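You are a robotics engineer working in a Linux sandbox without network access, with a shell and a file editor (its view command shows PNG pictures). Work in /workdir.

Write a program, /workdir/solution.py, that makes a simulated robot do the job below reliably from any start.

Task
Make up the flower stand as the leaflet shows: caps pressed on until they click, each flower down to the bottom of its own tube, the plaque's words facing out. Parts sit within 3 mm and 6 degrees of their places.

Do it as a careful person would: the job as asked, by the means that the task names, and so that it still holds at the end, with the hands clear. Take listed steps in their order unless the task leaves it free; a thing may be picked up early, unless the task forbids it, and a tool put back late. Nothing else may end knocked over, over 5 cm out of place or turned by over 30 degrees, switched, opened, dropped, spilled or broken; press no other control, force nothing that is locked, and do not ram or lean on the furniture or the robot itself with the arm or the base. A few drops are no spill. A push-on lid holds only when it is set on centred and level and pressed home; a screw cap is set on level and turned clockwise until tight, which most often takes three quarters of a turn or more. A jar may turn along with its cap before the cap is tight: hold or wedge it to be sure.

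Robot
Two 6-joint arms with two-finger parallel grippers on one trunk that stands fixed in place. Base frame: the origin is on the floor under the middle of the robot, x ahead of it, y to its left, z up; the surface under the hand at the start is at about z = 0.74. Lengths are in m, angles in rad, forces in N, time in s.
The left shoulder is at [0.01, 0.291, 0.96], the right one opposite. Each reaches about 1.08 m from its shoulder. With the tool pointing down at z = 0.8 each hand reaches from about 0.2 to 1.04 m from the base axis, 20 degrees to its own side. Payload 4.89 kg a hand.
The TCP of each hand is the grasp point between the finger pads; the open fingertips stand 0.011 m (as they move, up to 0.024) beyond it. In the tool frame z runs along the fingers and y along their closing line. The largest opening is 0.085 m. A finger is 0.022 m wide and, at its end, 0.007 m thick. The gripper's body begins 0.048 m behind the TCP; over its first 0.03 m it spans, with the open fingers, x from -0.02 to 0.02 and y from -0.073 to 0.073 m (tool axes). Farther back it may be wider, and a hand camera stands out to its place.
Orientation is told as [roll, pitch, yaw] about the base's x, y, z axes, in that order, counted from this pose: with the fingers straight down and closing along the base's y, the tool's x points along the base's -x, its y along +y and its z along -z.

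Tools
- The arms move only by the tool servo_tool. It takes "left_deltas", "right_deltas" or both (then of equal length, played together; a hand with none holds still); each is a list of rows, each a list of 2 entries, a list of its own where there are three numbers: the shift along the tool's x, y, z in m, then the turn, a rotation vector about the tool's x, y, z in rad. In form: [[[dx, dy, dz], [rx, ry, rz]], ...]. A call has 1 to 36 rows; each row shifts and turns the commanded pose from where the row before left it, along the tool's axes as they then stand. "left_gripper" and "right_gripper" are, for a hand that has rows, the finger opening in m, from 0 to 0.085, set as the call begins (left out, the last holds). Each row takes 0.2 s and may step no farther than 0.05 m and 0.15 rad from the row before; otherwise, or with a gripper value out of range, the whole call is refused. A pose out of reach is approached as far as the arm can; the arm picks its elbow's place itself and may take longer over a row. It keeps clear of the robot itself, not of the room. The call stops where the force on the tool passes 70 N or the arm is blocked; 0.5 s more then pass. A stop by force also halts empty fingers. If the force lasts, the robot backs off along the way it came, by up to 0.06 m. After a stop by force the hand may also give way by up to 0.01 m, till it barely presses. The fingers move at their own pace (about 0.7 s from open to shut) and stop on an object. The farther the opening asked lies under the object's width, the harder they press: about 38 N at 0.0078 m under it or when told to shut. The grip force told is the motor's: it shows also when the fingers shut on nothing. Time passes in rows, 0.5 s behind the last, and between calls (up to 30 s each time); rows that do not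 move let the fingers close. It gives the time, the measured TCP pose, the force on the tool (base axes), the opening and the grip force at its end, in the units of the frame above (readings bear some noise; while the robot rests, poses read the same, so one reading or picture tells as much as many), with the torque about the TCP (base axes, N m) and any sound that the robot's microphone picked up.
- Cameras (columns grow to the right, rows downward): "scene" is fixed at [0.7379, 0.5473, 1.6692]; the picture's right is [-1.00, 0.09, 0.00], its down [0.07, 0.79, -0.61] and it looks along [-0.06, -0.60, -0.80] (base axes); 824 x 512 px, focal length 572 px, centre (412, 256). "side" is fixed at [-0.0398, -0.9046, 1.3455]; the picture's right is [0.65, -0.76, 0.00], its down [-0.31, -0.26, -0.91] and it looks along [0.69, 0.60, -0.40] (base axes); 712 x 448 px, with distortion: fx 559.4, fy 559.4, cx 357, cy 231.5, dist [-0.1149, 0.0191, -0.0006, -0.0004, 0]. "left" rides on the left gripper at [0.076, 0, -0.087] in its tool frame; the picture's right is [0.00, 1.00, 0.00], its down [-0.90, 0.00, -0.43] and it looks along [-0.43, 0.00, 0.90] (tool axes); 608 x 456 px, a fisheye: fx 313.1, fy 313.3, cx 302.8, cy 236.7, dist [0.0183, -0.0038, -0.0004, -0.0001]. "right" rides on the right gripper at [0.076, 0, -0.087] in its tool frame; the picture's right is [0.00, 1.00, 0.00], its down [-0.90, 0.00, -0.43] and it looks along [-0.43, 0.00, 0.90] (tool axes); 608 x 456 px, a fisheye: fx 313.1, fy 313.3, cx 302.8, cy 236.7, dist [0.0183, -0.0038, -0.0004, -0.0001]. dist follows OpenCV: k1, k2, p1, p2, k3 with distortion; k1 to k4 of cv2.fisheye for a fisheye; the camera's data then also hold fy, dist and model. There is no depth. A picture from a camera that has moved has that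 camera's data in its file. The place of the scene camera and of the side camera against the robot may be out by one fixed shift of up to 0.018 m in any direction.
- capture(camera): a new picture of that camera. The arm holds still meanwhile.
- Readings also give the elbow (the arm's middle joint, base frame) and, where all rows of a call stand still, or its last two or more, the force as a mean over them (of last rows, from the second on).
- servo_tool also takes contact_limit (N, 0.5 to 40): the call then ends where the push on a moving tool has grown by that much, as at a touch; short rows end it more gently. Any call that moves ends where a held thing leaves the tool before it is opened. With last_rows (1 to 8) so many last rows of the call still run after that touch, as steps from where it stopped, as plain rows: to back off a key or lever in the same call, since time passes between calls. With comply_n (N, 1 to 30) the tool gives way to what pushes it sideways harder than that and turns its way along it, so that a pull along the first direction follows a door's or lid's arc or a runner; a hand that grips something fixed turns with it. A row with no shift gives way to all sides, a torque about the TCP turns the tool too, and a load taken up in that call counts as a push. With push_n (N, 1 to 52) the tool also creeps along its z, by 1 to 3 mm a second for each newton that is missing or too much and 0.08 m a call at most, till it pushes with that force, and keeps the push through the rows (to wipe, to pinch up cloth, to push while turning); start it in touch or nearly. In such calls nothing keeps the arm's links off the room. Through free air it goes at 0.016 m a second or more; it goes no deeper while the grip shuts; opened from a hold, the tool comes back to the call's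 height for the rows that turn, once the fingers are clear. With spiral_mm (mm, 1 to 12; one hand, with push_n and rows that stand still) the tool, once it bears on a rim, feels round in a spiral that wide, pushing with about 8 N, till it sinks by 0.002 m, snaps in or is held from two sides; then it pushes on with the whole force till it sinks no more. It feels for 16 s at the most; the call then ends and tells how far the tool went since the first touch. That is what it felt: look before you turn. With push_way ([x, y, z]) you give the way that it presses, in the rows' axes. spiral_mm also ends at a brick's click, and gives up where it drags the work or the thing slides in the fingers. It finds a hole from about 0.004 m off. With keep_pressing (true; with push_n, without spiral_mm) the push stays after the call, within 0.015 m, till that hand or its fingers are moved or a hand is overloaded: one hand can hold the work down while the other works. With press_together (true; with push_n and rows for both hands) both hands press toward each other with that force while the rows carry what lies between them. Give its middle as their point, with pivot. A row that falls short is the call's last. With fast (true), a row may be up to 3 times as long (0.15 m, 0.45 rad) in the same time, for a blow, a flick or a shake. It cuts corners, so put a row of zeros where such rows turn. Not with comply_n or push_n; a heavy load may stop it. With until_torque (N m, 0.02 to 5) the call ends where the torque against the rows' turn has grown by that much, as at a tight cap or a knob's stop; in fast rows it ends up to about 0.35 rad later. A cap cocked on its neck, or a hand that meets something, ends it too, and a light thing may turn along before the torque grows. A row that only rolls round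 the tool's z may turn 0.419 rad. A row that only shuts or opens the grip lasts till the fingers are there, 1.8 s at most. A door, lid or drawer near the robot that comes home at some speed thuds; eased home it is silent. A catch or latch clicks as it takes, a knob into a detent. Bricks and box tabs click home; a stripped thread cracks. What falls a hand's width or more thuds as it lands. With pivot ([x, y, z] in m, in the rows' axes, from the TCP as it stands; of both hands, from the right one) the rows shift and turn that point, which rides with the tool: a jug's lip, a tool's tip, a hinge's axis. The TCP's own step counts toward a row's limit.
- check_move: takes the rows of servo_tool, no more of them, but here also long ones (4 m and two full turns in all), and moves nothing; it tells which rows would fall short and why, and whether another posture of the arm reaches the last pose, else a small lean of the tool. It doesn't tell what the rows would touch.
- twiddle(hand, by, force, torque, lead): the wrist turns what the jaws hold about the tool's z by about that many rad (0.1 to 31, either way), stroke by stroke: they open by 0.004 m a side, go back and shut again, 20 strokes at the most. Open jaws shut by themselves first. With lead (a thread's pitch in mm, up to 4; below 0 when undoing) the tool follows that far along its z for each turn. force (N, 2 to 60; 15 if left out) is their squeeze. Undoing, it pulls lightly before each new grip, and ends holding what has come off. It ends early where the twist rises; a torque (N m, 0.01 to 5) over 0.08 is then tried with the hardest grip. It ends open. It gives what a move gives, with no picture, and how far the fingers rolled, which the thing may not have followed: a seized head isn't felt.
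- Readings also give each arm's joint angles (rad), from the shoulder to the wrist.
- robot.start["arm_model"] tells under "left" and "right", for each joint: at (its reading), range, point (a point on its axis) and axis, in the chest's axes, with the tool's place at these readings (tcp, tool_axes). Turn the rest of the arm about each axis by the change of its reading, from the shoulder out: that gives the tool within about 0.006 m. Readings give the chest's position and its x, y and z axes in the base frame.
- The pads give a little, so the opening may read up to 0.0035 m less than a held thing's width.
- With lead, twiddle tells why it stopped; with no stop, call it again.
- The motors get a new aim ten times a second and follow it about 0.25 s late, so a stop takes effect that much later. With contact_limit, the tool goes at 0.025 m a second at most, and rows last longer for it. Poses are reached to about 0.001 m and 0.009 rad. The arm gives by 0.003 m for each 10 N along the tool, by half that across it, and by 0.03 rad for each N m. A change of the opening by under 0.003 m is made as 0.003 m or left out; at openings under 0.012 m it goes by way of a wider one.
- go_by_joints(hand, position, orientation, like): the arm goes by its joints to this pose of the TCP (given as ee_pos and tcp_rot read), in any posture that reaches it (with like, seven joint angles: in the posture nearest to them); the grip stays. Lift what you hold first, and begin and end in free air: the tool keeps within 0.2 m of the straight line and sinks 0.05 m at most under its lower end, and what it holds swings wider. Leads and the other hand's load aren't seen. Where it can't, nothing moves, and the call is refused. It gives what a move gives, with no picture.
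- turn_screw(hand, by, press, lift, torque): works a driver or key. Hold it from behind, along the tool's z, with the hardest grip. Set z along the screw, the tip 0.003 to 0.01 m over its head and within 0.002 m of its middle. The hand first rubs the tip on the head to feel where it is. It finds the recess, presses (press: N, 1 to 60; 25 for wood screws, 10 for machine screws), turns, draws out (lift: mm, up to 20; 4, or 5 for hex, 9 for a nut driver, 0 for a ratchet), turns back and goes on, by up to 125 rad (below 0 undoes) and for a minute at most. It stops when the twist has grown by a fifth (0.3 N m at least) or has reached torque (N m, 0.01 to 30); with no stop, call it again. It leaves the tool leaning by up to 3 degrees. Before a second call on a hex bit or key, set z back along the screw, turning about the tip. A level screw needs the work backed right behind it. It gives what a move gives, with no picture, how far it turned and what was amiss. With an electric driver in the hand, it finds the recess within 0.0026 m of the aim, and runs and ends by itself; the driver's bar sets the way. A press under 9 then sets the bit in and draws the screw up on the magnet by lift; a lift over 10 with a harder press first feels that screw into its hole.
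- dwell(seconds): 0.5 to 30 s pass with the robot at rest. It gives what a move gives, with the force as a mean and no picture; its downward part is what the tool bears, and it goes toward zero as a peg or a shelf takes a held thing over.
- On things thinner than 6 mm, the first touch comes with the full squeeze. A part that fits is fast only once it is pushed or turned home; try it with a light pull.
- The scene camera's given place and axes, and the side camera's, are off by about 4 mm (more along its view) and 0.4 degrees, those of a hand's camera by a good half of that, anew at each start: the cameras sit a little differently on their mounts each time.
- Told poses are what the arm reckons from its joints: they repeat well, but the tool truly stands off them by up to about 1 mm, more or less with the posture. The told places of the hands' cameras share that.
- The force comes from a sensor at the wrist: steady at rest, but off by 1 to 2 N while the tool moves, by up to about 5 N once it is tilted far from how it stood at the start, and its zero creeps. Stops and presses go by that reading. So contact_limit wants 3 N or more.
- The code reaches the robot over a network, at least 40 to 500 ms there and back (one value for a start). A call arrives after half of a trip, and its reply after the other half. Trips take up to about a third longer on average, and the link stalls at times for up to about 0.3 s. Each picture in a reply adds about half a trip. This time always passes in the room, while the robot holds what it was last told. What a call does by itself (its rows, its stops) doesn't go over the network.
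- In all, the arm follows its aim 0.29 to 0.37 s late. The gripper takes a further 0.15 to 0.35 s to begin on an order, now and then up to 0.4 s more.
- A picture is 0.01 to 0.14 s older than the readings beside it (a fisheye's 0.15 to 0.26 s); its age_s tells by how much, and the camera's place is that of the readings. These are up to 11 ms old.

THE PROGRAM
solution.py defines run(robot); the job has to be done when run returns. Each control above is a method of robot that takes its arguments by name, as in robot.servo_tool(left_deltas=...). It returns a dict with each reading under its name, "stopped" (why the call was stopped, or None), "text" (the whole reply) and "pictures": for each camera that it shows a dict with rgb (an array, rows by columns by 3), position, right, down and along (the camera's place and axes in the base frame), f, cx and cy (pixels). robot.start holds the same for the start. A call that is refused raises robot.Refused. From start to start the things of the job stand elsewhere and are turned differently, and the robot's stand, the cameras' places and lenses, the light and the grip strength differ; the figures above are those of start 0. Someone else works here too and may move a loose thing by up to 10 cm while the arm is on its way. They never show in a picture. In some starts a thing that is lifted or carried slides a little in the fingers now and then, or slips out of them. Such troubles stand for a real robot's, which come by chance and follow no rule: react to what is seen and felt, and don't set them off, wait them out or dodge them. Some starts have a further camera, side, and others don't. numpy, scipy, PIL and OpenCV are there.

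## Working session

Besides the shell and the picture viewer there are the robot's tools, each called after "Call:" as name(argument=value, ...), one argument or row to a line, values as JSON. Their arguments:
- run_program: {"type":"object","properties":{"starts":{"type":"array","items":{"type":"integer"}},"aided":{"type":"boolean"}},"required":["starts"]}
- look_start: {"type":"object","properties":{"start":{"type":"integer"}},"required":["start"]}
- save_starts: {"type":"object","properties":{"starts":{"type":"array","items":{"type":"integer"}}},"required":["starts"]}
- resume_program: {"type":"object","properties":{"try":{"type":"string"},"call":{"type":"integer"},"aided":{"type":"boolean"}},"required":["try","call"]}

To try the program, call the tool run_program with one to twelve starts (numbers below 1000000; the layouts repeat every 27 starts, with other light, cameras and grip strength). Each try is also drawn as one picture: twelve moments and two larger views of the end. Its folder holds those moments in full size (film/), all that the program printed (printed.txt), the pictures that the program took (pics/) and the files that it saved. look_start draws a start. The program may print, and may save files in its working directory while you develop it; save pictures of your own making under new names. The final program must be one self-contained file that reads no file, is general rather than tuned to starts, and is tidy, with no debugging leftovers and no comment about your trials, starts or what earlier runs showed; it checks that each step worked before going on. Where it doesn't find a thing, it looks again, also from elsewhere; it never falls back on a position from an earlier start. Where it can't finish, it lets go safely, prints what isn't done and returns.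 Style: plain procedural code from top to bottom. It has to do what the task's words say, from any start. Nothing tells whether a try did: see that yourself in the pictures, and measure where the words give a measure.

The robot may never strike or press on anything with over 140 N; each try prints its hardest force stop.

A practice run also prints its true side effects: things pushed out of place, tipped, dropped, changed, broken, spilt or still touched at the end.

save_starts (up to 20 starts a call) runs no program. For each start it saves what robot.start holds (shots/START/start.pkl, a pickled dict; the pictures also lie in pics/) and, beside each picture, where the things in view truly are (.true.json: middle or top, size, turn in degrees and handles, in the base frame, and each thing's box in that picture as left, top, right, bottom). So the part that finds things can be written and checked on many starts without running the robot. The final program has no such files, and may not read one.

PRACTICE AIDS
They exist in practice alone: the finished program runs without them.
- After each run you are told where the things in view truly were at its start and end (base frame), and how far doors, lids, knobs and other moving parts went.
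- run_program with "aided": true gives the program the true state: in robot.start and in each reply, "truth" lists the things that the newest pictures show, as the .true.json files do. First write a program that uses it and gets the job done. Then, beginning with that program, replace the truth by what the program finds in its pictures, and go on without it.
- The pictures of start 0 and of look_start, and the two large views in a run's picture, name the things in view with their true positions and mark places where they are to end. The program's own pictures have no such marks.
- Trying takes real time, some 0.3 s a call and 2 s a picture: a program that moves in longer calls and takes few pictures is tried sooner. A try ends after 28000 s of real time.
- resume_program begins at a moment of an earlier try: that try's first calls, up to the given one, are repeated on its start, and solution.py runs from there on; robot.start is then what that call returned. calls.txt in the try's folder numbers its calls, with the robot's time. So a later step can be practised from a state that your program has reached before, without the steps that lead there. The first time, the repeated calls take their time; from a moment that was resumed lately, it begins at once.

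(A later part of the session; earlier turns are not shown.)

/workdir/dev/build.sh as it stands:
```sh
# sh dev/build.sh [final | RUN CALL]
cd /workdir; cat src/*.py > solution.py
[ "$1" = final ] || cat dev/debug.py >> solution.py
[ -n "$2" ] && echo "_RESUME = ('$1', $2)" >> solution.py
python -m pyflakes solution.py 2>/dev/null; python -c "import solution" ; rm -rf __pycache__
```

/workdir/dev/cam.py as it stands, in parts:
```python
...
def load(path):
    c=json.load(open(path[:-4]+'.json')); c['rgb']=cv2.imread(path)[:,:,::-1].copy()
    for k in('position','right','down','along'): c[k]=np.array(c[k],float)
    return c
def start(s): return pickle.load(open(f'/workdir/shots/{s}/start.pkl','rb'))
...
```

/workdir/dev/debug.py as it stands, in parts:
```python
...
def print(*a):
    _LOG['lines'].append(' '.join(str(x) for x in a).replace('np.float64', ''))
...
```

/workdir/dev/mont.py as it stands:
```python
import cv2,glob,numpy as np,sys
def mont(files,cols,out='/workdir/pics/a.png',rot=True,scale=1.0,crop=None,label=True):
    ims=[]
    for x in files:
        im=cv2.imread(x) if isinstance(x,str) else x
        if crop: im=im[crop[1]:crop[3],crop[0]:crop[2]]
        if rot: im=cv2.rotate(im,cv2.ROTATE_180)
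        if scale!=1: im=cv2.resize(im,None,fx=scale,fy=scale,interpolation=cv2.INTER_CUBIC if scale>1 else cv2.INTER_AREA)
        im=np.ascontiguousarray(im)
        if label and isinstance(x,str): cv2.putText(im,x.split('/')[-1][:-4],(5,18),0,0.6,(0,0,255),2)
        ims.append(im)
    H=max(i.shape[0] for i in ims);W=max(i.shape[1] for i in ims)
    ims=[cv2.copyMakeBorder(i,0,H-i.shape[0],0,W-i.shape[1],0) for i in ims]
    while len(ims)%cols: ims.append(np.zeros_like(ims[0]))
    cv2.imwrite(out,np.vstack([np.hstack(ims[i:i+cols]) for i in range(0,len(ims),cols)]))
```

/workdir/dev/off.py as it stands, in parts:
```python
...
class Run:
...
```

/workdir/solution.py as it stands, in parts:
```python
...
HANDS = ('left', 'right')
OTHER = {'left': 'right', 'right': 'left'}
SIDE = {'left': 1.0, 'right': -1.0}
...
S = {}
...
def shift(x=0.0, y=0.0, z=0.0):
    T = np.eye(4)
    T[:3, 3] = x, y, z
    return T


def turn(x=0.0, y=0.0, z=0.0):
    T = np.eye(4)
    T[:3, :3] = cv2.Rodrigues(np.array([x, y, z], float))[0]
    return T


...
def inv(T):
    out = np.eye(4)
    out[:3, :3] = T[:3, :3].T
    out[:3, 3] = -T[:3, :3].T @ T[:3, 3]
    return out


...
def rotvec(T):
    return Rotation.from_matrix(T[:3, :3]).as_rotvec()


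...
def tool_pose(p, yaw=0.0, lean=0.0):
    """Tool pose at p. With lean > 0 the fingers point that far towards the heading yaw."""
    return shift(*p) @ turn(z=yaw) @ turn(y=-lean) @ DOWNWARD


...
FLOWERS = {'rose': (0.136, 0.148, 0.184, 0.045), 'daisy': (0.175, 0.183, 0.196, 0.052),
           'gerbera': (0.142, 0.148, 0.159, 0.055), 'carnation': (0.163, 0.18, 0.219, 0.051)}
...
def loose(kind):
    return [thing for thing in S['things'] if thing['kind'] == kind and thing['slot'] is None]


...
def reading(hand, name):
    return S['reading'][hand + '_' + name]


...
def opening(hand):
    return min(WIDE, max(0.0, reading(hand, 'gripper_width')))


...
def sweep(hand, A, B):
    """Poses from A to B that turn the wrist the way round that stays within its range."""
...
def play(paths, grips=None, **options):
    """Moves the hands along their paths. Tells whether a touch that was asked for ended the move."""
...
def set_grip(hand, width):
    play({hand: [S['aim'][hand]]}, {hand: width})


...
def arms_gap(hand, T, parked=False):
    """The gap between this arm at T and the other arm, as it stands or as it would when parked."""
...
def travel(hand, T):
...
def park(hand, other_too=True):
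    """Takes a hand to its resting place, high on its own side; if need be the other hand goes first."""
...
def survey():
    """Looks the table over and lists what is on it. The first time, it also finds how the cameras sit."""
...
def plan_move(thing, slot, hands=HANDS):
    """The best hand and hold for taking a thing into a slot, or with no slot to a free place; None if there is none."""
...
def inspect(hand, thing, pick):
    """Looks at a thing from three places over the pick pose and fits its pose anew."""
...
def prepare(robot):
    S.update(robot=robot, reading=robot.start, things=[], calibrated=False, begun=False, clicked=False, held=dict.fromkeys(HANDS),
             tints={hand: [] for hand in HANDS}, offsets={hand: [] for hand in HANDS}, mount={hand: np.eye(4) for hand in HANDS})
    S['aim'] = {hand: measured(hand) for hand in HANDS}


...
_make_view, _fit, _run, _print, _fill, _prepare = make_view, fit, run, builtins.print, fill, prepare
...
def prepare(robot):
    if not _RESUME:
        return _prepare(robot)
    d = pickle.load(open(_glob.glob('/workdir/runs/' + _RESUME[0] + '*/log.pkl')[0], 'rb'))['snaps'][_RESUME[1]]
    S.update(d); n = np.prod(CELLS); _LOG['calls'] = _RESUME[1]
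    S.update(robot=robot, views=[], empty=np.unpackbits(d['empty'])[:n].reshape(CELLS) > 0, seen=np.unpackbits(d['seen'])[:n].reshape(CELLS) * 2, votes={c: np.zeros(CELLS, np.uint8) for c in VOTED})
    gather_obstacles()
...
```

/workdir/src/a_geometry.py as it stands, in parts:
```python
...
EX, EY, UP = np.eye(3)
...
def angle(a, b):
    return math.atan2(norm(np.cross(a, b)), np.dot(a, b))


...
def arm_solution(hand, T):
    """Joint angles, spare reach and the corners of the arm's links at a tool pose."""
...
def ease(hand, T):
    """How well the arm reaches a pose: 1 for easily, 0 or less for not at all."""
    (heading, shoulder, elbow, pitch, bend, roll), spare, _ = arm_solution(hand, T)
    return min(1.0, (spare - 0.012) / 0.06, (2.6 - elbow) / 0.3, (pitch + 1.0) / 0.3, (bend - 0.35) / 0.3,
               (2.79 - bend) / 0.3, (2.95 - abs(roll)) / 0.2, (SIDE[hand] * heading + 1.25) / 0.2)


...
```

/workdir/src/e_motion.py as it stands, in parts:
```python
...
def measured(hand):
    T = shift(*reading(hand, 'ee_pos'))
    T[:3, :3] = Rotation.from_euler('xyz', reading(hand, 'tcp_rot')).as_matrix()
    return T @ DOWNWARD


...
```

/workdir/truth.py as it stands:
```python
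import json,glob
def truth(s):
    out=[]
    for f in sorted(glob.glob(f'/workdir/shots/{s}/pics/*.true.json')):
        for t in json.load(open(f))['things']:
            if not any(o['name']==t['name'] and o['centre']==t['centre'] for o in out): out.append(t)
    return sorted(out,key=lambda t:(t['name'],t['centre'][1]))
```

```bash
cd /workdir; ls runs | tr '\n' ' '; ls dev; for r in runs/030*; do echo $r; cut -c1-260 $r/printed.txt | head -24; done | head -90
```

```text
003_start1 004_start0 005_start0 006_start0 007_start0 007_start11 008_start1 009_start3 010_start14 010_start16 010_start17 010_start20 010_start24 010_start25 010_start26 010_start27 010_start5 010_start9 011_start0 012_start0 013_start2 014_start1 014_start2 014_start3 014_start4 015_start4 016_start4 017_start4 018_start1 018_start2 018_start3 018_start4 019_start2 020_start2 021_start2 022_start2 023_start2 024_start2 025_start2 026_start1 026_start2 026_start3 026_start4 027_start1 027_start2 027_start3 027_start4 028_start1 028_start10 028_start12 028_start3 028_start4 028_start6 028_start7 028_start8 029_start6 029_start7 030_start6 031_start1 031_start3 031_start4 031_start6 032_start1 033_start4 034_start4 035_start3 035_start4 035_start6 035_start7 036_start0 036_start13 036_start16 036_start17 036_start25 036_start26 036_start5 036_start9 037_start0 037_start13 037_start16 037_start26 base.py
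build.sh
cal1.py
cam.py
col1.py
col2.py
col3.py
collect.py
debug.py
exp1.py
exp2.py
exp3.py
exp4.py
exp5.py
exp6.py
exp7.py
exp8.py
exp9.py
fit.py
helpers.py
kin.py
m1.py
mont.py
off.py
sub.py
t1.py
t2.py
t3.py
t4.py
t5.py
t6.py
t_stock.py
runs/030_start6
placed 0 cpu 1 | 
```

```bash
cd /workdir; cat dev/exp9.py | head -60; cut -c1-300 runs/030_start6/log.txt | head -60
```

```text
def _run(robot):
    prepare(robot); slot = 8; depth = SLOTS[slot][2]
    hand = fetch(slot); held = S['held'][hand]
    put = plan_put(hand, slot); travel(hand, shift(z=depth + 0.02) @ put)
    def at(h, dx=0):
        play({hand: steps(S['aim'][hand], shift(dx * 1e-3, 0, depth + h * 1e-3) @ put, 0.004) + [shift(dx * 1e-3, 0, depth + h * 1e-3) @ put]})
        return '%g/%g:%.0f,%.0f,%.0f' % (h, dx, opening(hand) * 1e3, reading(hand, 'gripper_force'), norm(reading(hand, 'force')))
    print('down', *[at(h) for h in (16, 14, 12, 11, 10, 9, 8, 7, 6, 5, 4, 3, 2)])
    print('side', *[at(3, dx) for dx in (2, 4, 6, 8, 10, 13, 16, 10, 6, 3, 0)])
    print('up', *[at(h) for h in (4, 5, 6, 7, 8, 9, 10, 12, 14, 17, 20)])
    for w in (22, 25, 27):
        set_grip(hand, w * 1e-3)
        print('light', w, *[at(h) for h in (20, 20, 12, 8, 5, 3, 3)])
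        set_grip(hand, 0); print(at(3), at(20)); look(hand)
0 a 0.0,28.7,10.0,4.1 0.0,28.7,10.0,4.1 0.0,28.7,10.0,4.1 0.0,28.7,10.0,4.1 0.0,28.7,10.0,4.1 0.0,28.7,10.0,4.1
1 b 85.0,29.2,10.0,4.4 85.0,28.7,10.0,4.1 85.0,29.2,10.4,4.8 85.0,29.2,10.4,4.8 84.8,28.7,9.5,4.1 84.8,28.7,10.0,4.1
2 c 10.0,4.4 10.4,4.4 9.2,4.4 10.4,4.4 9.2,4.4 10.4,4.8 10.0,4.1 10.0,4.1 10.0,4.4 10.4,5.3 10.0,4.1 10.0,4.4 10.4,4.8 9.5,5.3
3 d 29.2,4.4 28.4,5.3 29.2,4.4 29.6,4.8 28.7,4.1 28.7,4.1 28.7,4.1 28.7,3.6 28.7,5.6 29.6,5.3 29.2,4.1 29.2,4.4 29.2,4.8 28.7,3.6
4 e 8>8.0 8.5>8.0 9>10.0 9.5>10.0 10>10.0 10.5>10.9 11>10.9 11.5>12.1 12>12.1 12.5>12.8 13>12.8 13.5>13.9 14>13.9
5 f 3>2.7 3.5>2.7 4>4.4 4.5>4.4 5>6.0 5.5>5.3 6>5.3 6.5>6.5 7>7.1 7.5>7.7 8>7.7 8.5>8.8 9>8.0 9.5>9.5 10>10.4
6 g 3>12.1,2.0 3.5>12.1,4.1 4>12.1,4.1 4.5>12.1,4.1 5>12.1,6.0 5.5>12.1,6.0 6>12.1,6.0 6.5>12.1,6.0 7>12.1,8.0 7.5>12.1,8.0 8>12.1,8.0
```

```bash
cd /workdir; cat > dev/exp10.py <<'E'
from collections import Counter
def _run(robot):
    prepare(robot)
    def both(w, rows=1):
        play({h: [S['aim'][h]] * rows for h in HANDS}, {h: w * 1e-3 for h in HANDS})
        return [round(reading(h, 'gripper_width') * 1e3, 1) for h in HANDS]
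    for seq in [(0, 29, 12, 8, 4.7), (0, 29, 12, 4.7), (0, 29, 10, 4.7), (0, 29, 4.7), (0, 29, 12, 8, 5.0), (0, 12, 4.7), (0, 29, 14, 4.4), (0, 29, 12, 8, 4.4)]:
        out = []
        for k in range(20):
            for w in seq:
                r = both(w)
            out += r
        _print(seq, sorted(Counter(out).items()))
E
sh dev/build.sh; cat dev/exp10.py >> solution.py
```

```text
(no output)
```

Call:
run_program(
  starts=[16,26],
)

```text
start 16: the program ran to its end; ended at 944 s after 660 calls; force stops 0; side effects: none; picture: runs/038_start16/film.png
truly, at the start (base frame, m): slate stand base middle [0.508, 0.092, 0.752], turned 178.0 degrees; stand post middle [0.617, 0.199, 0.78], turned 112.0 degrees; stand post middle [0.772, 0.471, 0.78], turned 149.0 degrees; top rail middle [0.452, -0.128, 0.746], turned -96.0 degrees; water tube middle [0.719, 0.392, 0.805], turned -85.0 degrees; short rose middle [0.825, -0.341, 0.752], turned 151.0 degrees; water tube middle [0.724, 0.332, 0.805], turned -85.0 degrees; short daisy middle [0.546, -0.408, 0.754], turned -74.0 degrees; water tube middle [0.73, 0.273, 0.805], turned -85.0 degrees; short gerbera middle [0.709, -0.119, 0.755], turned 161.0 degrees; water tube middle [0.735, 0.213, 0.805], turned -85.0 degrees; short carnation middle [0.724, 0.063, 0.754], turned -10.0 degrees; gift plaque middle [0.55, -0.148, 0.772], turned -105.0 degrees; tube cap middle [0.549, 0.241, 0.747], turned -160.0 degrees; tube cap middle [0.552, 0.329, 0.747], turned 5.0 degrees; tube cap middle [0.479, 0.187, 0.747], turned 1.0 degrees
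truly, at the end (base frame, m): slate stand base middle [0.508, 0.092, 0.752], turned 178.0 degrees; stand post middle [0.617, 0.199, 0.78], turned 112.0 degrees; stand post middle [0.772, 0.471, 0.78], turned 149.0 degrees; top rail middle [0.452, -0.128, 0.746], turned -96.0 degrees; water tube middle [0.719, 0.392, 0.805], turned -85.0 degrees; short rose middle [0.825, -0.341, 0.752], turned 151.0 degrees; water tube middle [0.724, 0.332, 0.805], turned -85.0 degrees; short daisy middle [0.546, -0.408, 0.754], turned -74.0 degrees; water tube middle [0.73, 0.273, 0.805], turned -85.0 degrees; short gerbera middle [0.709, -0.119, 0.755], turned 161.0 degrees; water tube middle [0.735, 0.213, 0.805], turned -85.0 degrees; short carnation middle [0.724, 0.063, 0.754], turned -10.0 degrees; gift plaque middle [0.55, -0.148, 0.772], turned -105.0 degrees; tube cap middle [0.549, 0.241, 0.747], turned -160.0 degrees; tube cap middle [0.552, 0.329, 0.747], turned 5.0 degrees; tube cap middle [0.479, 0.187, 0.747], turned 1.0 degrees
(0, 29, 12, 8, 4.7) [(3.5, 1), (4.1, 28), (4.3, 7), (5.2, 4)]
(0, 29, 12, 4.7) [(4.1, 40)]
(0, 29, 10, 4.7) [(4.1, 40)]
(0, 29, 4.7) [(4.1, 40)]
(0, 29, 12, 8, 5.0) [(4.1, 19), (4.3, 5), (5.2, 6), (5.5, 2), (6.1, 8)]
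(0, 12, 4.7) [(4.1, 40)]
(0, 29, 14, 4.4) [(4.1, 40)]
(0, 29, 12, 8, 4.4) [(3.5, 2), (4.1, 30), (4.3, 3), (5.2, 5)]
placed 0 cpu 2 MB 97 |

start 26: the program ran to its end; ended at 989 s after 660 calls; force stops 0; side effects: none; picture: runs/038_start26/film.png
truly, at the start (base frame, m): slate stand base middle [0.616, 0.051, 0.752], turned -90.0 degrees; stand post middle [0.694, -0.014, 0.757], turned 1.0 degrees; stand post middle [0.346, 0.072, 0.78], turned 161.0 degrees; top rail middle [0.476, -0.043, 0.746], turned 79.0 degrees; water tube middle [0.742, 0.408, 0.805], turned -92.0 degrees; short rose middle [0.799, -0.01, 0.807], turned -68.0 degrees; water tube middle [0.74, 0.348, 0.805], turned -92.0 degrees; short daisy middle [0.532, -0.498, 0.754], turned 85.0 degrees; water tube middle [0.738, 0.288, 0.805], turned -92.0 degrees; short gerbera middle [0.81, -0.322, 0.755], turned 69.0 degrees; water tube middle [0.736, 0.228, 0.805], turned -92.0 degrees; short carnation middle [0.496, -0.339, 0.754], turned 83.0 degrees; gift plaque middle [0.575, -0.206, 0.772], turned -94.0 degrees; tube cap middle [0.609, 0.44, 0.747], turned 30.0 degrees; tube cap middle [0.462, 0.227, 0.747], turned -163.0 degrees; tube cap middle [0.816, 0.275, 0.747], turned 148.0 degrees
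truly, at the end (base frame, m): slate stand base middle [0.616, 0.051, 0.752], turned -90.0 degrees; stand post middle [0.694, -0.014, 0.757], turned 1.0 degrees; stand post middle [0.346, 0.072, 0.78], turned 161.0 degrees; top rail middle [0.476, -0.043, 0.746], turned 79.0 degrees; water tube middle [0.742, 0.408, 0.805], turned -92.0 degrees; short rose middle [0.799, -0.01, 0.807], turned -68.0 degrees; water tube middle [0.74, 0.348, 0.805], turned -92.0 degrees; short daisy middle [0.532, -0.498, 0.754], turned 85.0 degrees; water tube middle [0.738, 0.288, 0.805], turned -92.0 degrees; short gerbera middle [0.81, -0.322, 0.755], turned 69.0 degrees; water tube middle [0.736, 0.228, 0.805], turned -92.0 degrees; short carnation middle [0.496, -0.339, 0.754], turned 83.0 degrees; gift plaque middle [0.575, -0.206, 0.772], turned -94.0 degrees; tube cap middle [0.609, 0.44, 0.747], turned 30.0 degrees; tube cap middle [0.462, 0.227, 0.747], turned -163.0 degrees; tube cap middle [0.816, 0.275, 0.747], turned 148.0 degrees
(0, 29, 12, 8, 4.7) [(3.9, 23), (4.4, 14), (5.2, 3)]
(0, 29, 12, 4.7) [(3.9, 40)]
(0, 29, 10, 4.7) [(3.9, 40)]
(0, 29, 4.7) [(3.9, 40)]
(0, 29, 12, 8, 5.0) [(3.9, 15), (4.4, 12), (5.2, 4), (6.0, 9)]
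(0, 12, 4.7) [(3.9, 40)]
(0, 29, 14, 4.4) [(3.9, 40)]
(0, 29, 12, 8, 4.4) [(3.9, 23), (4.4, 13), (5.2, 4)]
placed 0 cpu 2 MB 97 |
```

```bash
cd /workdir; cat > dev/exp11.py <<'E'
from collections import Counter
def _run(robot):
    prepare(robot)
    def both(w, rows=1):
        play({h: [S['aim'][h]] * rows for h in HANDS}, {h: w * 1e-3 for h in HANDS})
        return [round(reading(h, 'gripper_width') * 1e3, 1) for h in HANDS]
    for seq in [(0, 85, 4.7), (0, 50, 4.7), (0, 12, 5.0), (0, 12, 5.2), (0, 5, 29, 4.7), (0, 3, 29, 4.7), (0, 4.7), (0, 4.7, 29, 4.7), (0, 29, 6, 4.7)]:
        out = []
        for k in range(5):
            for w in seq:
                r = both(w)
            out += r
        _print(seq, dict(sorted(Counter(out).items())))
    survey(); S['tried'] = []
    for kind in FLOWERS:
        try:
            thing = loose(kind)[0]; plan = plan_move(thing, None); hand = plan['hand']; park(OTHER[hand])
            inspect(hand, thing, plan['pick']); plan = plan_move(thing, None, [hand]); pick = plan['pick']; before = shift(z=0.025) @ pick
            set_grip(hand, 0.029); travel(hand, before); res = {}
            for k in range(24):
                seq = [(12, 4.7), (4.7,), (10, 4.7)][k % 3]
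                set_grip(hand, 0); set_grip(hand, 0.029); play({hand: [pick, pick]})
                for w in seq: set_grip(hand, w * 1e-3)
                play({hand: [pick] * 2})
                res.setdefault(seq, []).append('%.1f/%.0f' % (opening(hand) * 1e3, reading(hand, 'gripper_force')))
                set_grip(hand, 0.029); play({hand: [before, before]})
            _print(kind, hand, {k: dict(Counter(v)) for k, v in res.items()})
        except Exception as e:
            _print(kind, 'failed', repr(e)[:80])
E
sh dev/build.sh; cat dev/exp11.py >> solution.py
```

```text
(no output)
```

Call:
run_program(
  starts=[1,16,26,3],
)

```text
start 1: the program ran to its end; ended at 1525 s after 957 calls; force stops 0; side effects: none; picture: runs/039_start1/film.png
truly, at the start (base frame, m): slate stand base middle [0.62, -0.053, 0.752], turned -87.0 degrees; stand post middle [0.693, 0.451, 0.78], turned -114.0 degrees; stand post middle [0.351, 0.169, 0.78], turned 3.0 degrees; top rail middle [0.509, 0.01, 0.746], turned -96.0 degrees; water tube middle [0.744, 0.383, 0.805], turned -87.0 degrees; short rose middle [0.469, -0.274, 0.752], turned 167.0 degrees; water tube middle [0.747, 0.323, 0.805], turned -87.0 degrees; short daisy middle [0.849, -0.434, 0.754], turned 180.0 degrees; water tube middle [0.751, 0.263, 0.805], turned -87.0 degrees; short gerbera middle [0.682, -0.548, 0.755], turned -24.0 degrees; water tube middle [0.754, 0.204, 0.805], turned -87.0 degrees; short carnation middle [0.617, -0.471, 0.754], turned 177.0 degrees; gift plaque middle [0.595, -0.29, 0.772], turned -83.0 degrees; tube cap middle [0.664, 0.36, 0.747], turned 157.0 degrees; tube cap middle [0.526, 0.214, 0.747], turned -156.0 degrees; tube cap middle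 [0.429, 0.064, 0.747], turned 3.0 degrees
truly, at the end (base frame, m): slate stand base middle [0.62, -0.053, 0.752], turned -87.0 degrees; stand post middle [0.693, 0.451, 0.78], turned -114.0 degrees; stand post middle [0.351, 0.169, 0.78], turned 3.0 degrees; top rail middle [0.509, 0.01, 0.746], turned -96.0 degrees; water tube middle [0.744, 0.383, 0.805], turned -87.0 degrees; short rose middle [0.469, -0.274, 0.752], turned 167.0 degrees; water tube middle [0.747, 0.323, 0.805], turned -87.0 degrees; short daisy middle [0.85, -0.433, 0.754], turned -180.0 degrees; water tube middle [0.751, 0.263, 0.805], turned -87.0 degrees; short gerbera middle [0.682, -0.549, 0.755], turned -24.0 degrees; water tube middle [0.754, 0.204, 0.805], turned -87.0 degrees; short carnation middle [0.618, -0.472, 0.754], turned 177.0 degrees; gift plaque middle [0.595, -0.29, 0.772], turned -83.0 degrees; tube cap middle [0.664, 0.36, 0.747], turned 157.0 degrees; tube cap middle [0.526, 0.214, 0.747], turned -156.0 degrees; tube cap middle [0.429, 0.064, 0.747], turned 3.0 degrees
(0, 85, 4.7) {3.6: 2, 3.9: 3, 4.5: 1, 4.8: 2, 5.3: 1, 5.6: 1}
(0, 50, 4.7) {3.6: 2, 3.9: 1, 4.5: 1, 4.8: 3, 5.3: 2, 5.6: 1}
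(0, 12, 5.0) {5.9: 10}
(0, 12, 5.2) {5.9: 10}
(0, 5, 29, 4.7) {3.9: 10}
(0, 3, 29, 4.7) {3.9: 10}
(0, 4.7) {3.9: 10}
(0, 4.7, 29, 4.7) {3.9: 10}
(0, 29, 6, 4.7) {5.9: 10}
rose left {(12, 4.7): {'4.8/5': 3, '4.8/4': 5}, (4.7,): {'4.8/4': 6, '4.8/5': 2}, (10, 4.7): {'4.8/5': 2, '4.8/4': 6}}
daisy right {(12, 4.7): {'4.8/4': 8}, (4.7,): {'4.8/4': 8}, (10, 4.7): {'4.8/4': 8}}
gerbera right {(12, 4.7): {'4.8/4': 6, '4.8/3': 2}, (4.7,): {'4.8/4': 7, '4.8/3': 1}, (10, 4.7): {'4.8/4': 7, '4.8/5': 1}}
carnation right {(12, 4.7): {'4.8/4': 7, '4.5/4': 1}, (4.7,): {'4.5/4': 6, '4.8/4': 2}, (10, 4.7): {'4.5/4': 3, '4.8/4': 5}}
placed 0 cpu 39 MB 319 |

start 16: the program ran to its end; ended at 1293 s after 959 calls; force stops 0; side effects: none; picture: runs/039_start16/film.png
truly, at the start (base frame, m): slate stand base middle [0.508, 0.092, 0.752], turned 178.0 degrees; stand post middle [0.617, 0.199, 0.78], turned 112.0 degrees; stand post middle [0.772, 0.471, 0.78], turned 149.0 degrees; top rail middle [0.452, -0.128, 0.746], turned -96.0 degrees; water tube middle [0.719, 0.392, 0.805], turned -85.0 degrees; short rose middle [0.825, -0.341, 0.752], turned 151.0 degrees; water tube middle [0.724, 0.332, 0.805], turned -85.0 degrees; short daisy middle [0.546, -0.408, 0.754], turned -74.0 degrees; water tube middle [0.73, 0.273, 0.805], turned -85.0 degrees; short gerbera middle [0.709, -0.119, 0.755], turned 161.0 degrees; water tube middle [0.735, 0.213, 0.805], turned -85.0 degrees; short carnation middle [0.724, 0.063, 0.754], turned -10.0 degrees; gift plaque middle [0.55, -0.148, 0.772], turned -105.0 degrees; tube cap middle [0.549, 0.241, 0.747], turned -160.0 degrees; tube cap middle [0.552, 0.329, 0.747], turned 5.0 degrees; tube cap middle [0.479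, 0.187, 0.747], turned 1.0 degrees
truly, at the end (base frame, m): slate stand base middle [0.508, 0.092, 0.752], turned 178.0 degrees; stand post middle [0.617, 0.199, 0.78], turned 112.0 degrees; stand post middle [0.772, 0.471, 0.78], turned 149.0 degrees; top rail middle [0.452, -0.128, 0.746], turned -96.0 degrees; water tube middle [0.719, 0.392, 0.805], turned -85.0 degrees; short rose middle [0.825, -0.341, 0.752], turned 152.0 degrees; water tube middle [0.724, 0.332, 0.805], turned -85.0 degrees; short daisy middle [0.545, -0.408, 0.754], turned -74.0 degrees; water tube middle [0.73, 0.273, 0.805], turned -85.0 degrees; short gerbera middle [0.713, -0.118, 0.754], turned -86.0 degrees; water tube middle [0.735, 0.213, 0.805], turned -85.0 degrees; short carnation middle [0.723, 0.064, 0.754], turned -10.0 degrees; gift plaque middle [0.55, -0.148, 0.772], turned -105.0 degrees; tube cap middle [0.549, 0.241, 0.747], turned -160.0 degrees; tube cap middle [0.552, 0.329, 0.747], turned 5.0 degrees; tube cap middle [0.479, 0.187, 0.747], turned 1.0 degrees
(0, 85, 4.7) {3.5: 2, 4.1: 1, 4.3: 2, 4.9: 5}
(0, 50, 4.7) {4.1: 2, 4.3: 3, 5.2: 4, 5.5: 1}
(0, 12, 5.0) {6.1: 10}
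(0, 12, 5.2) {6.1: 10}
(0, 5, 29, 4.7) {4.1: 10}
(0, 3, 29, 4.7) {4.1: 10}
(0, 4.7) {4.1: 10}
(0, 4.7, 29, 4.7) {4.1: 10}
(0, 29, 6, 4.7) {6.1: 10}
rose right {(12, 4.7): {'4.9/4': 5, '4.9/3': 3}, (4.7,): {'4.9/4': 7, '4.9/3': 1}, (10, 4.7): {'4.9/4': 7, '4.9/3': 1}}
daisy right {(12, 4.7): {'4.9/3': 1, '4.9/4': 7}, (4.7,): {'4.9/3': 4, '4.9/4': 4}, (10, 4.7): {'4.9/4': 6, '4.9/3': 2}}
gerbera left {(12, 4.7): {'4.9/4': 7, '4.9/3': 1}, (4.7,): {'4.9/4': 7, '4.9/3': 1}, (10, 4.7): {'4.9/4': 7, '4.9/3': 1}}
carnation right {(12, 4.7): {'4.9/4': 5, '4.9/3': 3}, (4.7,): {'4.9/3': 2, '4.9/4': 6}, (10, 4.7): {'4.9/4': 7, '4.9/3': 1}}
placed 0 cpu 38 MB 324 |

start 26: the program ran to its end; ended at 1363 s after 957 calls; force stops 0; side effects: none; picture: runs/039_start26/film.png
truly, at the start (base frame, m): slate stand base middle [0.616, 0.051, 0.752], turned -90.0 degrees; stand post middle [0.694, -0.014, 0.757], turned 1.0 degrees; stand post middle [0.346, 0.072, 0.78], turned 161.0 degrees; top rail middle [0.476, -0.043, 0.746], turned 79.0 degrees; water tube middle [0.742, 0.408, 0.805], turned -92.0 degrees; short rose middle [0.799, -0.01, 0.807], turned -68.0 degrees; water tube middle [0.74, 0.348, 0.805], turned -92.0 degrees; short daisy middle [0.532, -0.498, 0.754], turned 85.0 degrees; water tube middle [0.738, 0.288, 0.805], turned -92.0 degrees; short gerbera middle [0.81, -0.322, 0.755], turned 69.0 degrees; water tube middle [0.736, 0.228, 0.805], turned -92.0 degrees; short carnation middle [0.496, -0.339, 0.754], turned 83.0 degrees; gift plaque middle [0.575, -0.206, 0.772], turned -94.0 degrees; tube cap middle [0.609, 0.44, 0.747], turned 30.0 degrees; tube cap middle [0.462, 0.227, 0.747], turned -163.0 degrees; tube cap middle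 [0.816, 0.275, 0.747], turned 148.0 degrees
truly, at the end (base frame, m): slate stand base middle [0.616, 0.051, 0.752], turned -90.0 degrees; stand post middle [0.694, -0.014, 0.757], turned 1.0 degrees; stand post middle [0.346, 0.072, 0.78], turned 161.0 degrees; top rail middle [0.476, -0.043, 0.746], turned 79.0 degrees; water tube middle [0.742, 0.408, 0.805], turned -92.0 degrees; short rose middle [0.799, -0.01, 0.807], turned -68.0 degrees; water tube middle [0.74, 0.348, 0.805], turned -92.0 degrees; short daisy middle [0.533, -0.501, 0.754], turned 84.0 degrees; water tube middle [0.738, 0.288, 0.805], turned -92.0 degrees; short gerbera middle [0.809, -0.322, 0.755], turned 69.0 degrees; water tube middle [0.736, 0.228, 0.805], turned -92.0 degrees; short carnation middle [0.495, -0.34, 0.754], turned 83.0 degrees; gift plaque middle [0.575, -0.206, 0.772], turned -94.0 degrees; tube cap middle [0.609, 0.44, 0.747], turned 30.0 degrees; tube cap middle [0.462, 0.227, 0.747], turned -163.0 degrees; tube cap middle [0.816, 0.275, 0.747], turned 148.0 degrees
(0, 85, 4.7) {3.6: 1, 3.9: 4, 5.2: 2, 5.7: 3}
(0, 50, 4.7) {3.9: 1, 4.4: 2, 5.2: 3, 5.7: 4}
(0, 12, 5.0) {6.0: 10}
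(0, 12, 5.2) {6.0: 10}
(0, 5, 29, 4.7) {3.9: 10}
(0, 3, 29, 4.7) {3.9: 10}
(0, 4.7) {3.9: 10}
(0, 4.7, 29, 4.7) {3.9: 10}
(0, 29, 6, 4.7) {6.0: 10}
rose left {(12, 4.7): {'4.7/5': 6, '4.7/4': 2}, (4.7,): {'4.7/5': 7, '4.7/4': 1}, (10, 4.7): {'4.7/5': 8}}
daisy right {(12, 4.7): {'4.4/4': 1, '4.7/4': 5, '4.7/5': 2}, (4.7,): {'4.4/5': 2, '4.4/4': 1, '4.7/4': 3, '4.7/5': 2}, (10, 4.7): {'4.7/4': 5, '4.7/5': 3}}
gerbera right {(12, 4.7): {'4.7/4': 6, '4.7/5': 2}, (4.7,): {'4.7/4': 4, '4.7/5': 3, '4.4/4': 1}, (10, 4.7): {'4.7/4': 5, '4.7/5': 1, '4.4/4': 2}}
carnation right {(12, 4.7): {'4.4/5': 3, '4.4/4': 5}, (4.7,): {'4.4/5': 5, '4.4/4': 3}, (10, 4.7): {'4.4/4': 4, '4.4/5': 4}}
placed 0 cpu 37 MB 321 |

start 3: the program ran to its end; ended at 1446 s after 951 calls; force stops 0; side effects: none; picture: runs/039_start3/film.png
truly, at the start (base frame, m): slate stand base middle [0.61, -0.057, 0.752], turned -91.0 degrees; stand post middle [0.9, 0.21, 0.78], turned 128.0 degrees; stand post middle [0.461, 0.308, 0.78], turned -32.0 degrees; top rail middle [0.428, -0.222, 0.746], turned 72.0 degrees; water tube middle [0.746, 0.319, 0.805], turned -96.0 degrees; short rose middle [0.578, -0.464, 0.752], turned -100.0 degrees; water tube middle [0.74, 0.259, 0.805], turned -96.0 degrees; short daisy middle [0.858, -0.438, 0.754], turned 2.0 degrees; water tube middle [0.734, 0.199, 0.805], turned -96.0 degrees; short gerbera middle [0.806, -0.381, 0.755], turned 77.0 degrees; water tube middle [0.728, 0.14, 0.805], turned -96.0 degrees; short carnation middle [0.757, -0.163, 0.755], turned 143.0 degrees; gift plaque middle [0.549, -0.336, 0.772], turned -100.0 degrees; tube cap middle [0.773, -0.048, 0.747], turned 85.0 degrees; tube cap middle [0.695,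 -0.083, 0.747], turned 59.0 degrees; tube cap middle [0.489, -0.011, 0.747], turned -1.0 degrees
truly, at the end (base frame, m): slate stand base middle [0.61, -0.057, 0.752], turned -91.0 degrees; stand post middle [0.9, 0.21, 0.78], turned 128.0 degrees; stand post middle [0.461, 0.308, 0.78], turned -32.0 degrees; top rail middle [0.428, -0.222, 0.746], turned 72.0 degrees; water tube middle [0.746, 0.319, 0.805], turned -96.0 degrees; short rose middle [0.578, -0.465, 0.752], turned -100.0 degrees; water tube middle [0.74, 0.259, 0.805], turned -96.0 degrees; short daisy middle [0.857, -0.438, 0.754], turned 1.0 degrees; water tube middle [0.734, 0.199, 0.805], turned -96.0 degrees; short gerbera middle [0.806, -0.382, 0.754], turned -169.0 degrees; water tube middle [0.728, 0.14, 0.805], turned -96.0 degrees; short carnation middle [0.757, -0.164, 0.755], turned 142.0 degrees; gift plaque middle [0.549, -0.336, 0.772], turned -100.0 degrees; tube cap middle [0.773, -0.048, 0.747], turned 85.0 degrees; tube cap middle [0.695, -0.083, 0.747], turned 59.0 degrees; tube cap middle [0.489, -0.011, 0.747], turned -1.0 degrees
(0, 85, 4.7) {3.6: 1, 4.4: 4, 4.8: 4, 5.6: 1}
(0, 50, 4.7) {4.0: 2, 4.4: 2, 4.8: 3, 5.6: 3}
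(0, 12, 5.0) {6.0: 10}
(0, 12, 5.2) {6.0: 10}
(0, 5, 29, 4.7) {4.0: 10}
(0, 3, 29, 4.7) {4.0: 10}
(0, 4.7) {4.0: 10}
(0, 4.7, 29, 4.7) {4.0: 10}
(0, 29, 6, 4.7) {6.0: 10}
rose right {(12, 4.7): {'4.8/3': 1, '4.8/4': 7}, (4.7,): {'4.8/4': 8}, (10, 4.7): {'4.8/4': 7, '4.8/5': 1}}
daisy right {(12, 4.7): {'4.8/3': 4, '4.8/4': 4}, (4.7,): {'4.8/3': 5, '4.8/4': 3}, (10, 4.7): {'4.8/3': 1, '4.8/4': 7}}
gerbera right {(12, 4.7): {'4.4/4': 4, '4.8/4': 3, '4.8/3': 1}, (4.7,): {'4.4/4': 4, '4.8/3': 1, '4.8/4': 3}, (10, 4.7): {'4.4/4': 4, '4.4/3': 1, '4.8/4': 1, '4.8/3': 2}}
carnation right {(12, 4.7): {'4.8/3': 3, '4.8/4': 5}, (4.7,): {'4.8/4': 7, '4.8/3': 1}, (10, 4.7): {'4.8/3': 3, '4.8/4': 5}}
placed 0 cpu 39 MB 315 |
```

```bash
cd /workdir; cat > /tmp/m3.py <<'E'
exec(open('/workdir/dev/off.py').read())
R=Run('037_start26')
for m in R.log['moves']:
    if m['rows']['right'] and m['call']>478 and m['call']<510 or (m['rows']['right'] and m['call']%60==0):
        S['reading']=m['r']; M=measured('right')
        print(m['call'],round(m['r']['time']),(M[:3,3]*1e3).round(),round(np.degrees(angle(M[:3,2],-UP))),reading('right','force'))
R=Run('037_start16')
print(R.log['moves'][0]['r'].keys())
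for m in R.log['moves']:
    if m['rows']['right'] and 626<m['call']<649:
        S['reading']=m['r']; M=measured('right')
        print(m['call'],m['line'],m['rows']['right'],(M[:3,3]*1e3).round(),M[:3,2],np.array(reading('right','joint angles')),arm_solution('right',M)[0],round(ease('right',M),2))
        if m['call']==645: print(m['r']['text'][:900])
E
python /tmp/m3.py; python - <<'E'
import pickle
d=pickle.load(open('/workdir/shots/0/start.pkl','rb'))
print([ (j['range']) for j in d['arm_model']['right']['joints']] if 'joints' in d['arm_model']['right'] else d['arm_model']['right'])
E
```

```text
180 358 [ 422. -114.  832.] 0 [-0.1, 0.8, 0.1]
481 884 [ 751. -308.  858.] 24 [0.1, -1.6, -0.1]
483 886 [ 844. -284.  902.] 24 [-0.3, -2.2, -0.7]
485 888 [ 806. -294.  843.] 24 [0.4, -1.7, -0.2]
487 890 [ 806. -294.  843.] 24 [0.7, -2.0, 0.0]
488 892 [ 806. -294.  843.] 24 [0.4, -2.2, 0.2]
489 893 [ 807. -294.  813.] 24 [-0.2, -1.9, 0.3]
490 894 [ 807. -294.  813.] 24 [0.2, -2.3, 0.7]
491 897 [ 807. -294.  774.] 24 [0.1, -1.7, 0.1]
493 898 [ 807. -294.  774.] 24 [-0.1, -2.1, 0.0]
494 900 [ 807. -294.  774.] 24 [0.1, -1.9, 0.0]
495 902 [ 807. -294.  774.] 24 [-0.2, -2.0, 0.1]
496 903 [ 807. -294.  774.] 24 [0.1, -1.9, 0.3]
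497 906 [ 806. -293.  824.] 24 [0.3, -2.1, -0.8]
498 914 [609.  19. 999.] 60 [2.6, 7.0, 4.1]
502 922 [610.  20. 999.] 60 [2.3, 7.1, 3.9]
503 924 [610.  21. 980.] 60 [2.3, 7.4, 4.5]
506 926 [608.  18. 979.] 60 [2.6, 7.9, 4.6]
507 927 [608.  18. 981.] 60 [2.3, 7.4, 3.8]
508 932 [ 608.   18. 1091.] 60 [2.6, 7.5, 3.5]
509 937 [414. 195. 807.] 19 [0.0, -1.8, -0.9]
540 992 [397. 200. 841.] 20 [0.5, -1.6, -0.1]
720 1328 [ 441. -159. 1069.] 0 [0.8, -0.4, 0.0]
780 1446 [ 609.  -50. 1044.] 65 [2.7, 8.2, 2.7]
840 1552 [ 612.  -50. 1026.] 65 [2.9, 8.1, 3.0]
900 1650 [443. 232. 813.] 34 [0.8, -1.0, 1.5]
960 1756 [443. 225. 775.] 19 [0.8, -1.8, 0.6]
dict_keys(['stopped', 'text', 'time', 'left_ee_pos', 'left_tcp_rot', 'left_force', 'left_moment', 'left_gripper_width', 'left_gripper_force', 'left_joint angles', 'left_elbow', 'right_ee_pos', 'right_tcp_rot', 'right_force', 'right_moment', 'right_gripper_width', 'right_gripper_force', 'right_joint angles', 'right_elbow', "left joints allow a turn about the tool's z of", "right joints allow a turn about the tool's z of", 'chest position', 'chest axes'])
629 246 31 [446. 117. 942.] [ 0.73 -0.21 -0.66] [ 1.01  0.53  0.    1.75  2.59  2.38 -1.41] [ 1.01  0.53  1.75  2.59  0.76 -1.41] 1.0
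645 257 36 [ 297. -401. 1057.] [ 0.22 -0.06 -0.97] [-0.61 -0.97  0.    2.36  1.61  1.5  -1.34] [-0.61 -0.98  2.36  1.61  1.64 -1.34] 0.8
time: 1120.3
left_ee_pos: [0.5362, 0.0286, 0.9238]
left_tcp_rot: [0.002, 1.06, -1.604]
left_force: [-1.4, 1.7, 1.9]
left_moment: [-0.3, -0.12, -0.23]
left_gripper_width: 0.0168
left_gripper_force: 0.0
left_joint angles: [0.733, 0.834, 0.0, 1.068, 1.051, 2.304, -0.527]
left_elbow: [0.2889, 0.2038, 1.2448]
right_ee_pos: [0.2974, -0.4011, 1.0568]
right_tcp_rot: [-0.199, -0.119, 0.752]
right_force: [-0.2, 0.3, -0.6]
right_moment: [-0.05, -0.02, 0.01]
right_gripper_width: 0.0853
right_gripper_force: 0.1
right_joint angles: [-0.611, -0.974, 0.0, 2.36, 1.606, 1.497, -1.342]
right_elbow: [-0.2238, -0.2131, 1.1991]
right hand out of reach, approached as far as the arm can: row 24 (row 24: the arm would meet the robot's body; short by 0.015 m and 0.105 rad)
right joints allow a turn about the tool's z of: [4.363, -1.571]
chest position: [-0.0001, 0.0001, 0.9599]
chest axes: [[1.0, 0.0, 0.0001], [0
646 258 10 [ 297. -402. 1057.] [ 0.22 -0.07 -0.97] [-0.61 -0.98  0.    2.36  1.61  1.5  -1.34] [-0.62 -0.98  2.36  1.6   1.64 -1.34] 0.8
647 259 10 [ 298. -403. 1057.] [ 0.22 -0.07 -0.97] [-0.62 -0.97  0.    2.36  1.61  1.5  -1.34] [-0.62 -0.97  2.36  1.61  1.64 -1.34] 0.8
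{'at': [-0.18117, -0.19967, 0.0, 1.97676, 1.77849, 1.56975, -0.18012], 'range': [[-2.96706, 2.96706], [-1.65806, 1.95477], [0.0, 0.0], [0.03491, 2.86234], [-1.15192, 4.76475], [-2.96706, 2.96706], [-3.05433, 3.05433]], 'point': [[0.06, -0.42, 0.0], [0.0849, -0.2843, 0.0], [0.0849, -0.2843, 0.0], [-0.0216, -0.3979, 0.4166], [0.3558, -0.467, 0.3362], [0.3786, -0.3421, 0.3362], [0.4772, -0.3601, 0.2364]], 'axis': [[0.0, 0.0, 1.0], [0.1801, 0.9836, 0.0], [0.0, 0.0, 0.0], [0.1801, 0.9836, 0.0], [-0.1801, -0.9836, 0.0], [-0.9836, 0.1801, -0.0013], [0.0015, 0.0007, -1.0]], 'slides': [False, False, False, False, False, False, False], 'tcp': [0.4774, -0.36, 0.0943], 'tool_axes': [[-1.0, 0.0009, -0.0015], [0.0009, 1.0, 0.0007], [0.0015, 0.0007, -1.0]]}
```

```bash
cd /workdir; cat > dev/exp12.py <<'E'
def _run(robot):
    prepare(robot); dice = np.random.default_rng(1); out = []
    while len(out) < 900:
        hand = HANDS[len(out) % 2]
        T = tool_pose((dice.uniform(0.2, 0.75), SIDE[hand] * dice.uniform(-0.5, 0.7), dice.uniform(0.78, 1.25)), dice.uniform(-3.14, 3.14), dice.uniform(0, 1.3)) @ turn(z=dice.uniform(-3, 3))
        q = arm_solution(hand, T)[0]
        if ease(hand, T) < -0.1 or not (q[1] < -0.4 or SIDE[hand] * q[0] < -0.7 or q[2] > 2.2): continue
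        if arms_gap(hand, T) < 0.03: continue
        path = sweep(hand, S['aim'][hand], T); path = path[::-1][::max(1, len(path) // 12)][::-1]
        rows = []; A = S['aim'][hand]
        for P in path:
            D = inv(A) @ P; rows.append([D[:3, 3].tolist(), rotvec(D).tolist()]); A = P
        try:
            r = robot.check_move(**{hand + '_deltas': rows}); out.append((hand, path, r['text']))
        except robot.Refused as e:
            out.append((hand, path, 'REF' + str(e)))
    pickle.dump(out, open('probe.pkl', 'wb'))
E
sh dev/build.sh; cat dev/exp12.py >> solution.py
```

```text
(no output)
```

Call:
run_program(
  starts=[16],
)

```text
start 16: the program ran to its end; ended at 52 s after 900 calls; force stops 0; side effects: none; picture: runs/040_start16/film.png
truly, at the start (base frame, m): slate stand base middle [0.508, 0.092, 0.752], turned 178.0 degrees; stand post middle [0.617, 0.199, 0.78], turned 112.0 degrees; stand post middle [0.772, 0.471, 0.78], turned 149.0 degrees; top rail middle [0.452, -0.128, 0.746], turned -96.0 degrees; water tube middle [0.719, 0.392, 0.805], turned -85.0 degrees; short rose middle [0.825, -0.341, 0.752], turned 151.0 degrees; water tube middle [0.724, 0.332, 0.805], turned -85.0 degrees; short daisy middle [0.546, -0.408, 0.754], turned -74.0 degrees; water tube middle [0.73, 0.273, 0.805], turned -85.0 degrees; short gerbera middle [0.709, -0.119, 0.755], turned 161.0 degrees; water tube middle [0.735, 0.213, 0.805], turned -85.0 degrees; short carnation middle [0.724, 0.063, 0.754], turned -10.0 degrees; gift plaque middle [0.55, -0.148, 0.772], turned -105.0 degrees; tube cap middle [0.549, 0.241, 0.747], turned -160.0 degrees; tube cap middle [0.552, 0.329, 0.747], turned 5.0 degrees; tube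 cap middle [0.479, 0.187, 0.747], turned 1.0 degrees
truly, at the end (base frame, m): slate stand base middle [0.508, 0.092, 0.752], turned 178.0 degrees; stand post middle [0.617, 0.199, 0.78], turned 112.0 degrees; stand post middle [0.772, 0.471, 0.78], turned 149.0 degrees; top rail middle [0.452, -0.128, 0.746], turned -96.0 degrees; water tube middle [0.719, 0.392, 0.805], turned -85.0 degrees; short rose middle [0.825, -0.341, 0.752], turned 151.0 degrees; water tube middle [0.724, 0.332, 0.805], turned -85.0 degrees; short daisy middle [0.546, -0.408, 0.754], turned -74.0 degrees; water tube middle [0.73, 0.273, 0.805], turned -85.0 degrees; short gerbera middle [0.709, -0.119, 0.755], turned 161.0 degrees; water tube middle [0.735, 0.213, 0.805], turned -85.0 degrees; short carnation middle [0.724, 0.063, 0.754], turned -10.0 degrees; gift plaque middle [0.55, -0.148, 0.772], turned -105.0 degrees; tube cap middle [0.549, 0.241, 0.747], turned -160.0 degrees; tube cap middle [0.552, 0.329, 0.747], turned 5.0 degrees; tube cap middle [0.479, 0.187, 0.747], turned 1.0 degrees
placed 0 cpu 10 MB 105 |
```

```bash
cd /workdir; cat > /tmp/p.py <<'E'
exec(open('/workdir/dev/off.py').read())
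import re
from collections import Counter
O=pickle.load(open('runs/040_start16/probe.pkl','rb'))
C=Counter(re.sub(r'[-\d.]+','#',re.sub(r'(row[s]? [\d, to-]+)','row',t))[:150] for h,p,t in O)
for k,v in C.most_common(8): print(v,k)
print([t for h,p,t in O if 'body' in t][0][:600])
E
python /tmp/p.py
```

```text
850 every row is in reach
22 right hand would fall short: row(row: the arm would meet the robot's body; short by # m and # rad; no clear posture reaches the last pose from here; i
14 left hand would fall short: row(row: the arm would meet the robot's body; short by # m and # rad; no clear posture reaches the last pose from here; it
7 left hand would fall short: row(row: the arm would meet the robot's body; short by # m and # rad; another posture of the arm reaches the last pose)
2 right hand would fall short: row(row: the arm can't take that pose from this posture; short by # m and # rad; no clear posture reaches the last pose f
1 left hand would fall short: row(row: the arm can't take that pose from this posture; short by # m and # rad; no clear posture reaches the last pose fr
1 left hand would fall short: row(row: joint # at its end (# is at the shoulder); short by # m and # rad; another posture of the arm reaches the last po
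1 right hand would fall short: row(row: the arm would meet the robot's body; short by # m and # rad; another posture of the arm reaches the last pose)
left hand would fall short: row 13, 14 (row 13: the arm would meet the robot's body; short by 0.026 m and 0.14 rad; no clear posture reaches the last pose from here; it does with the tool turned by [-0.07, 0.07, -0.244] rad about the base axes)
```

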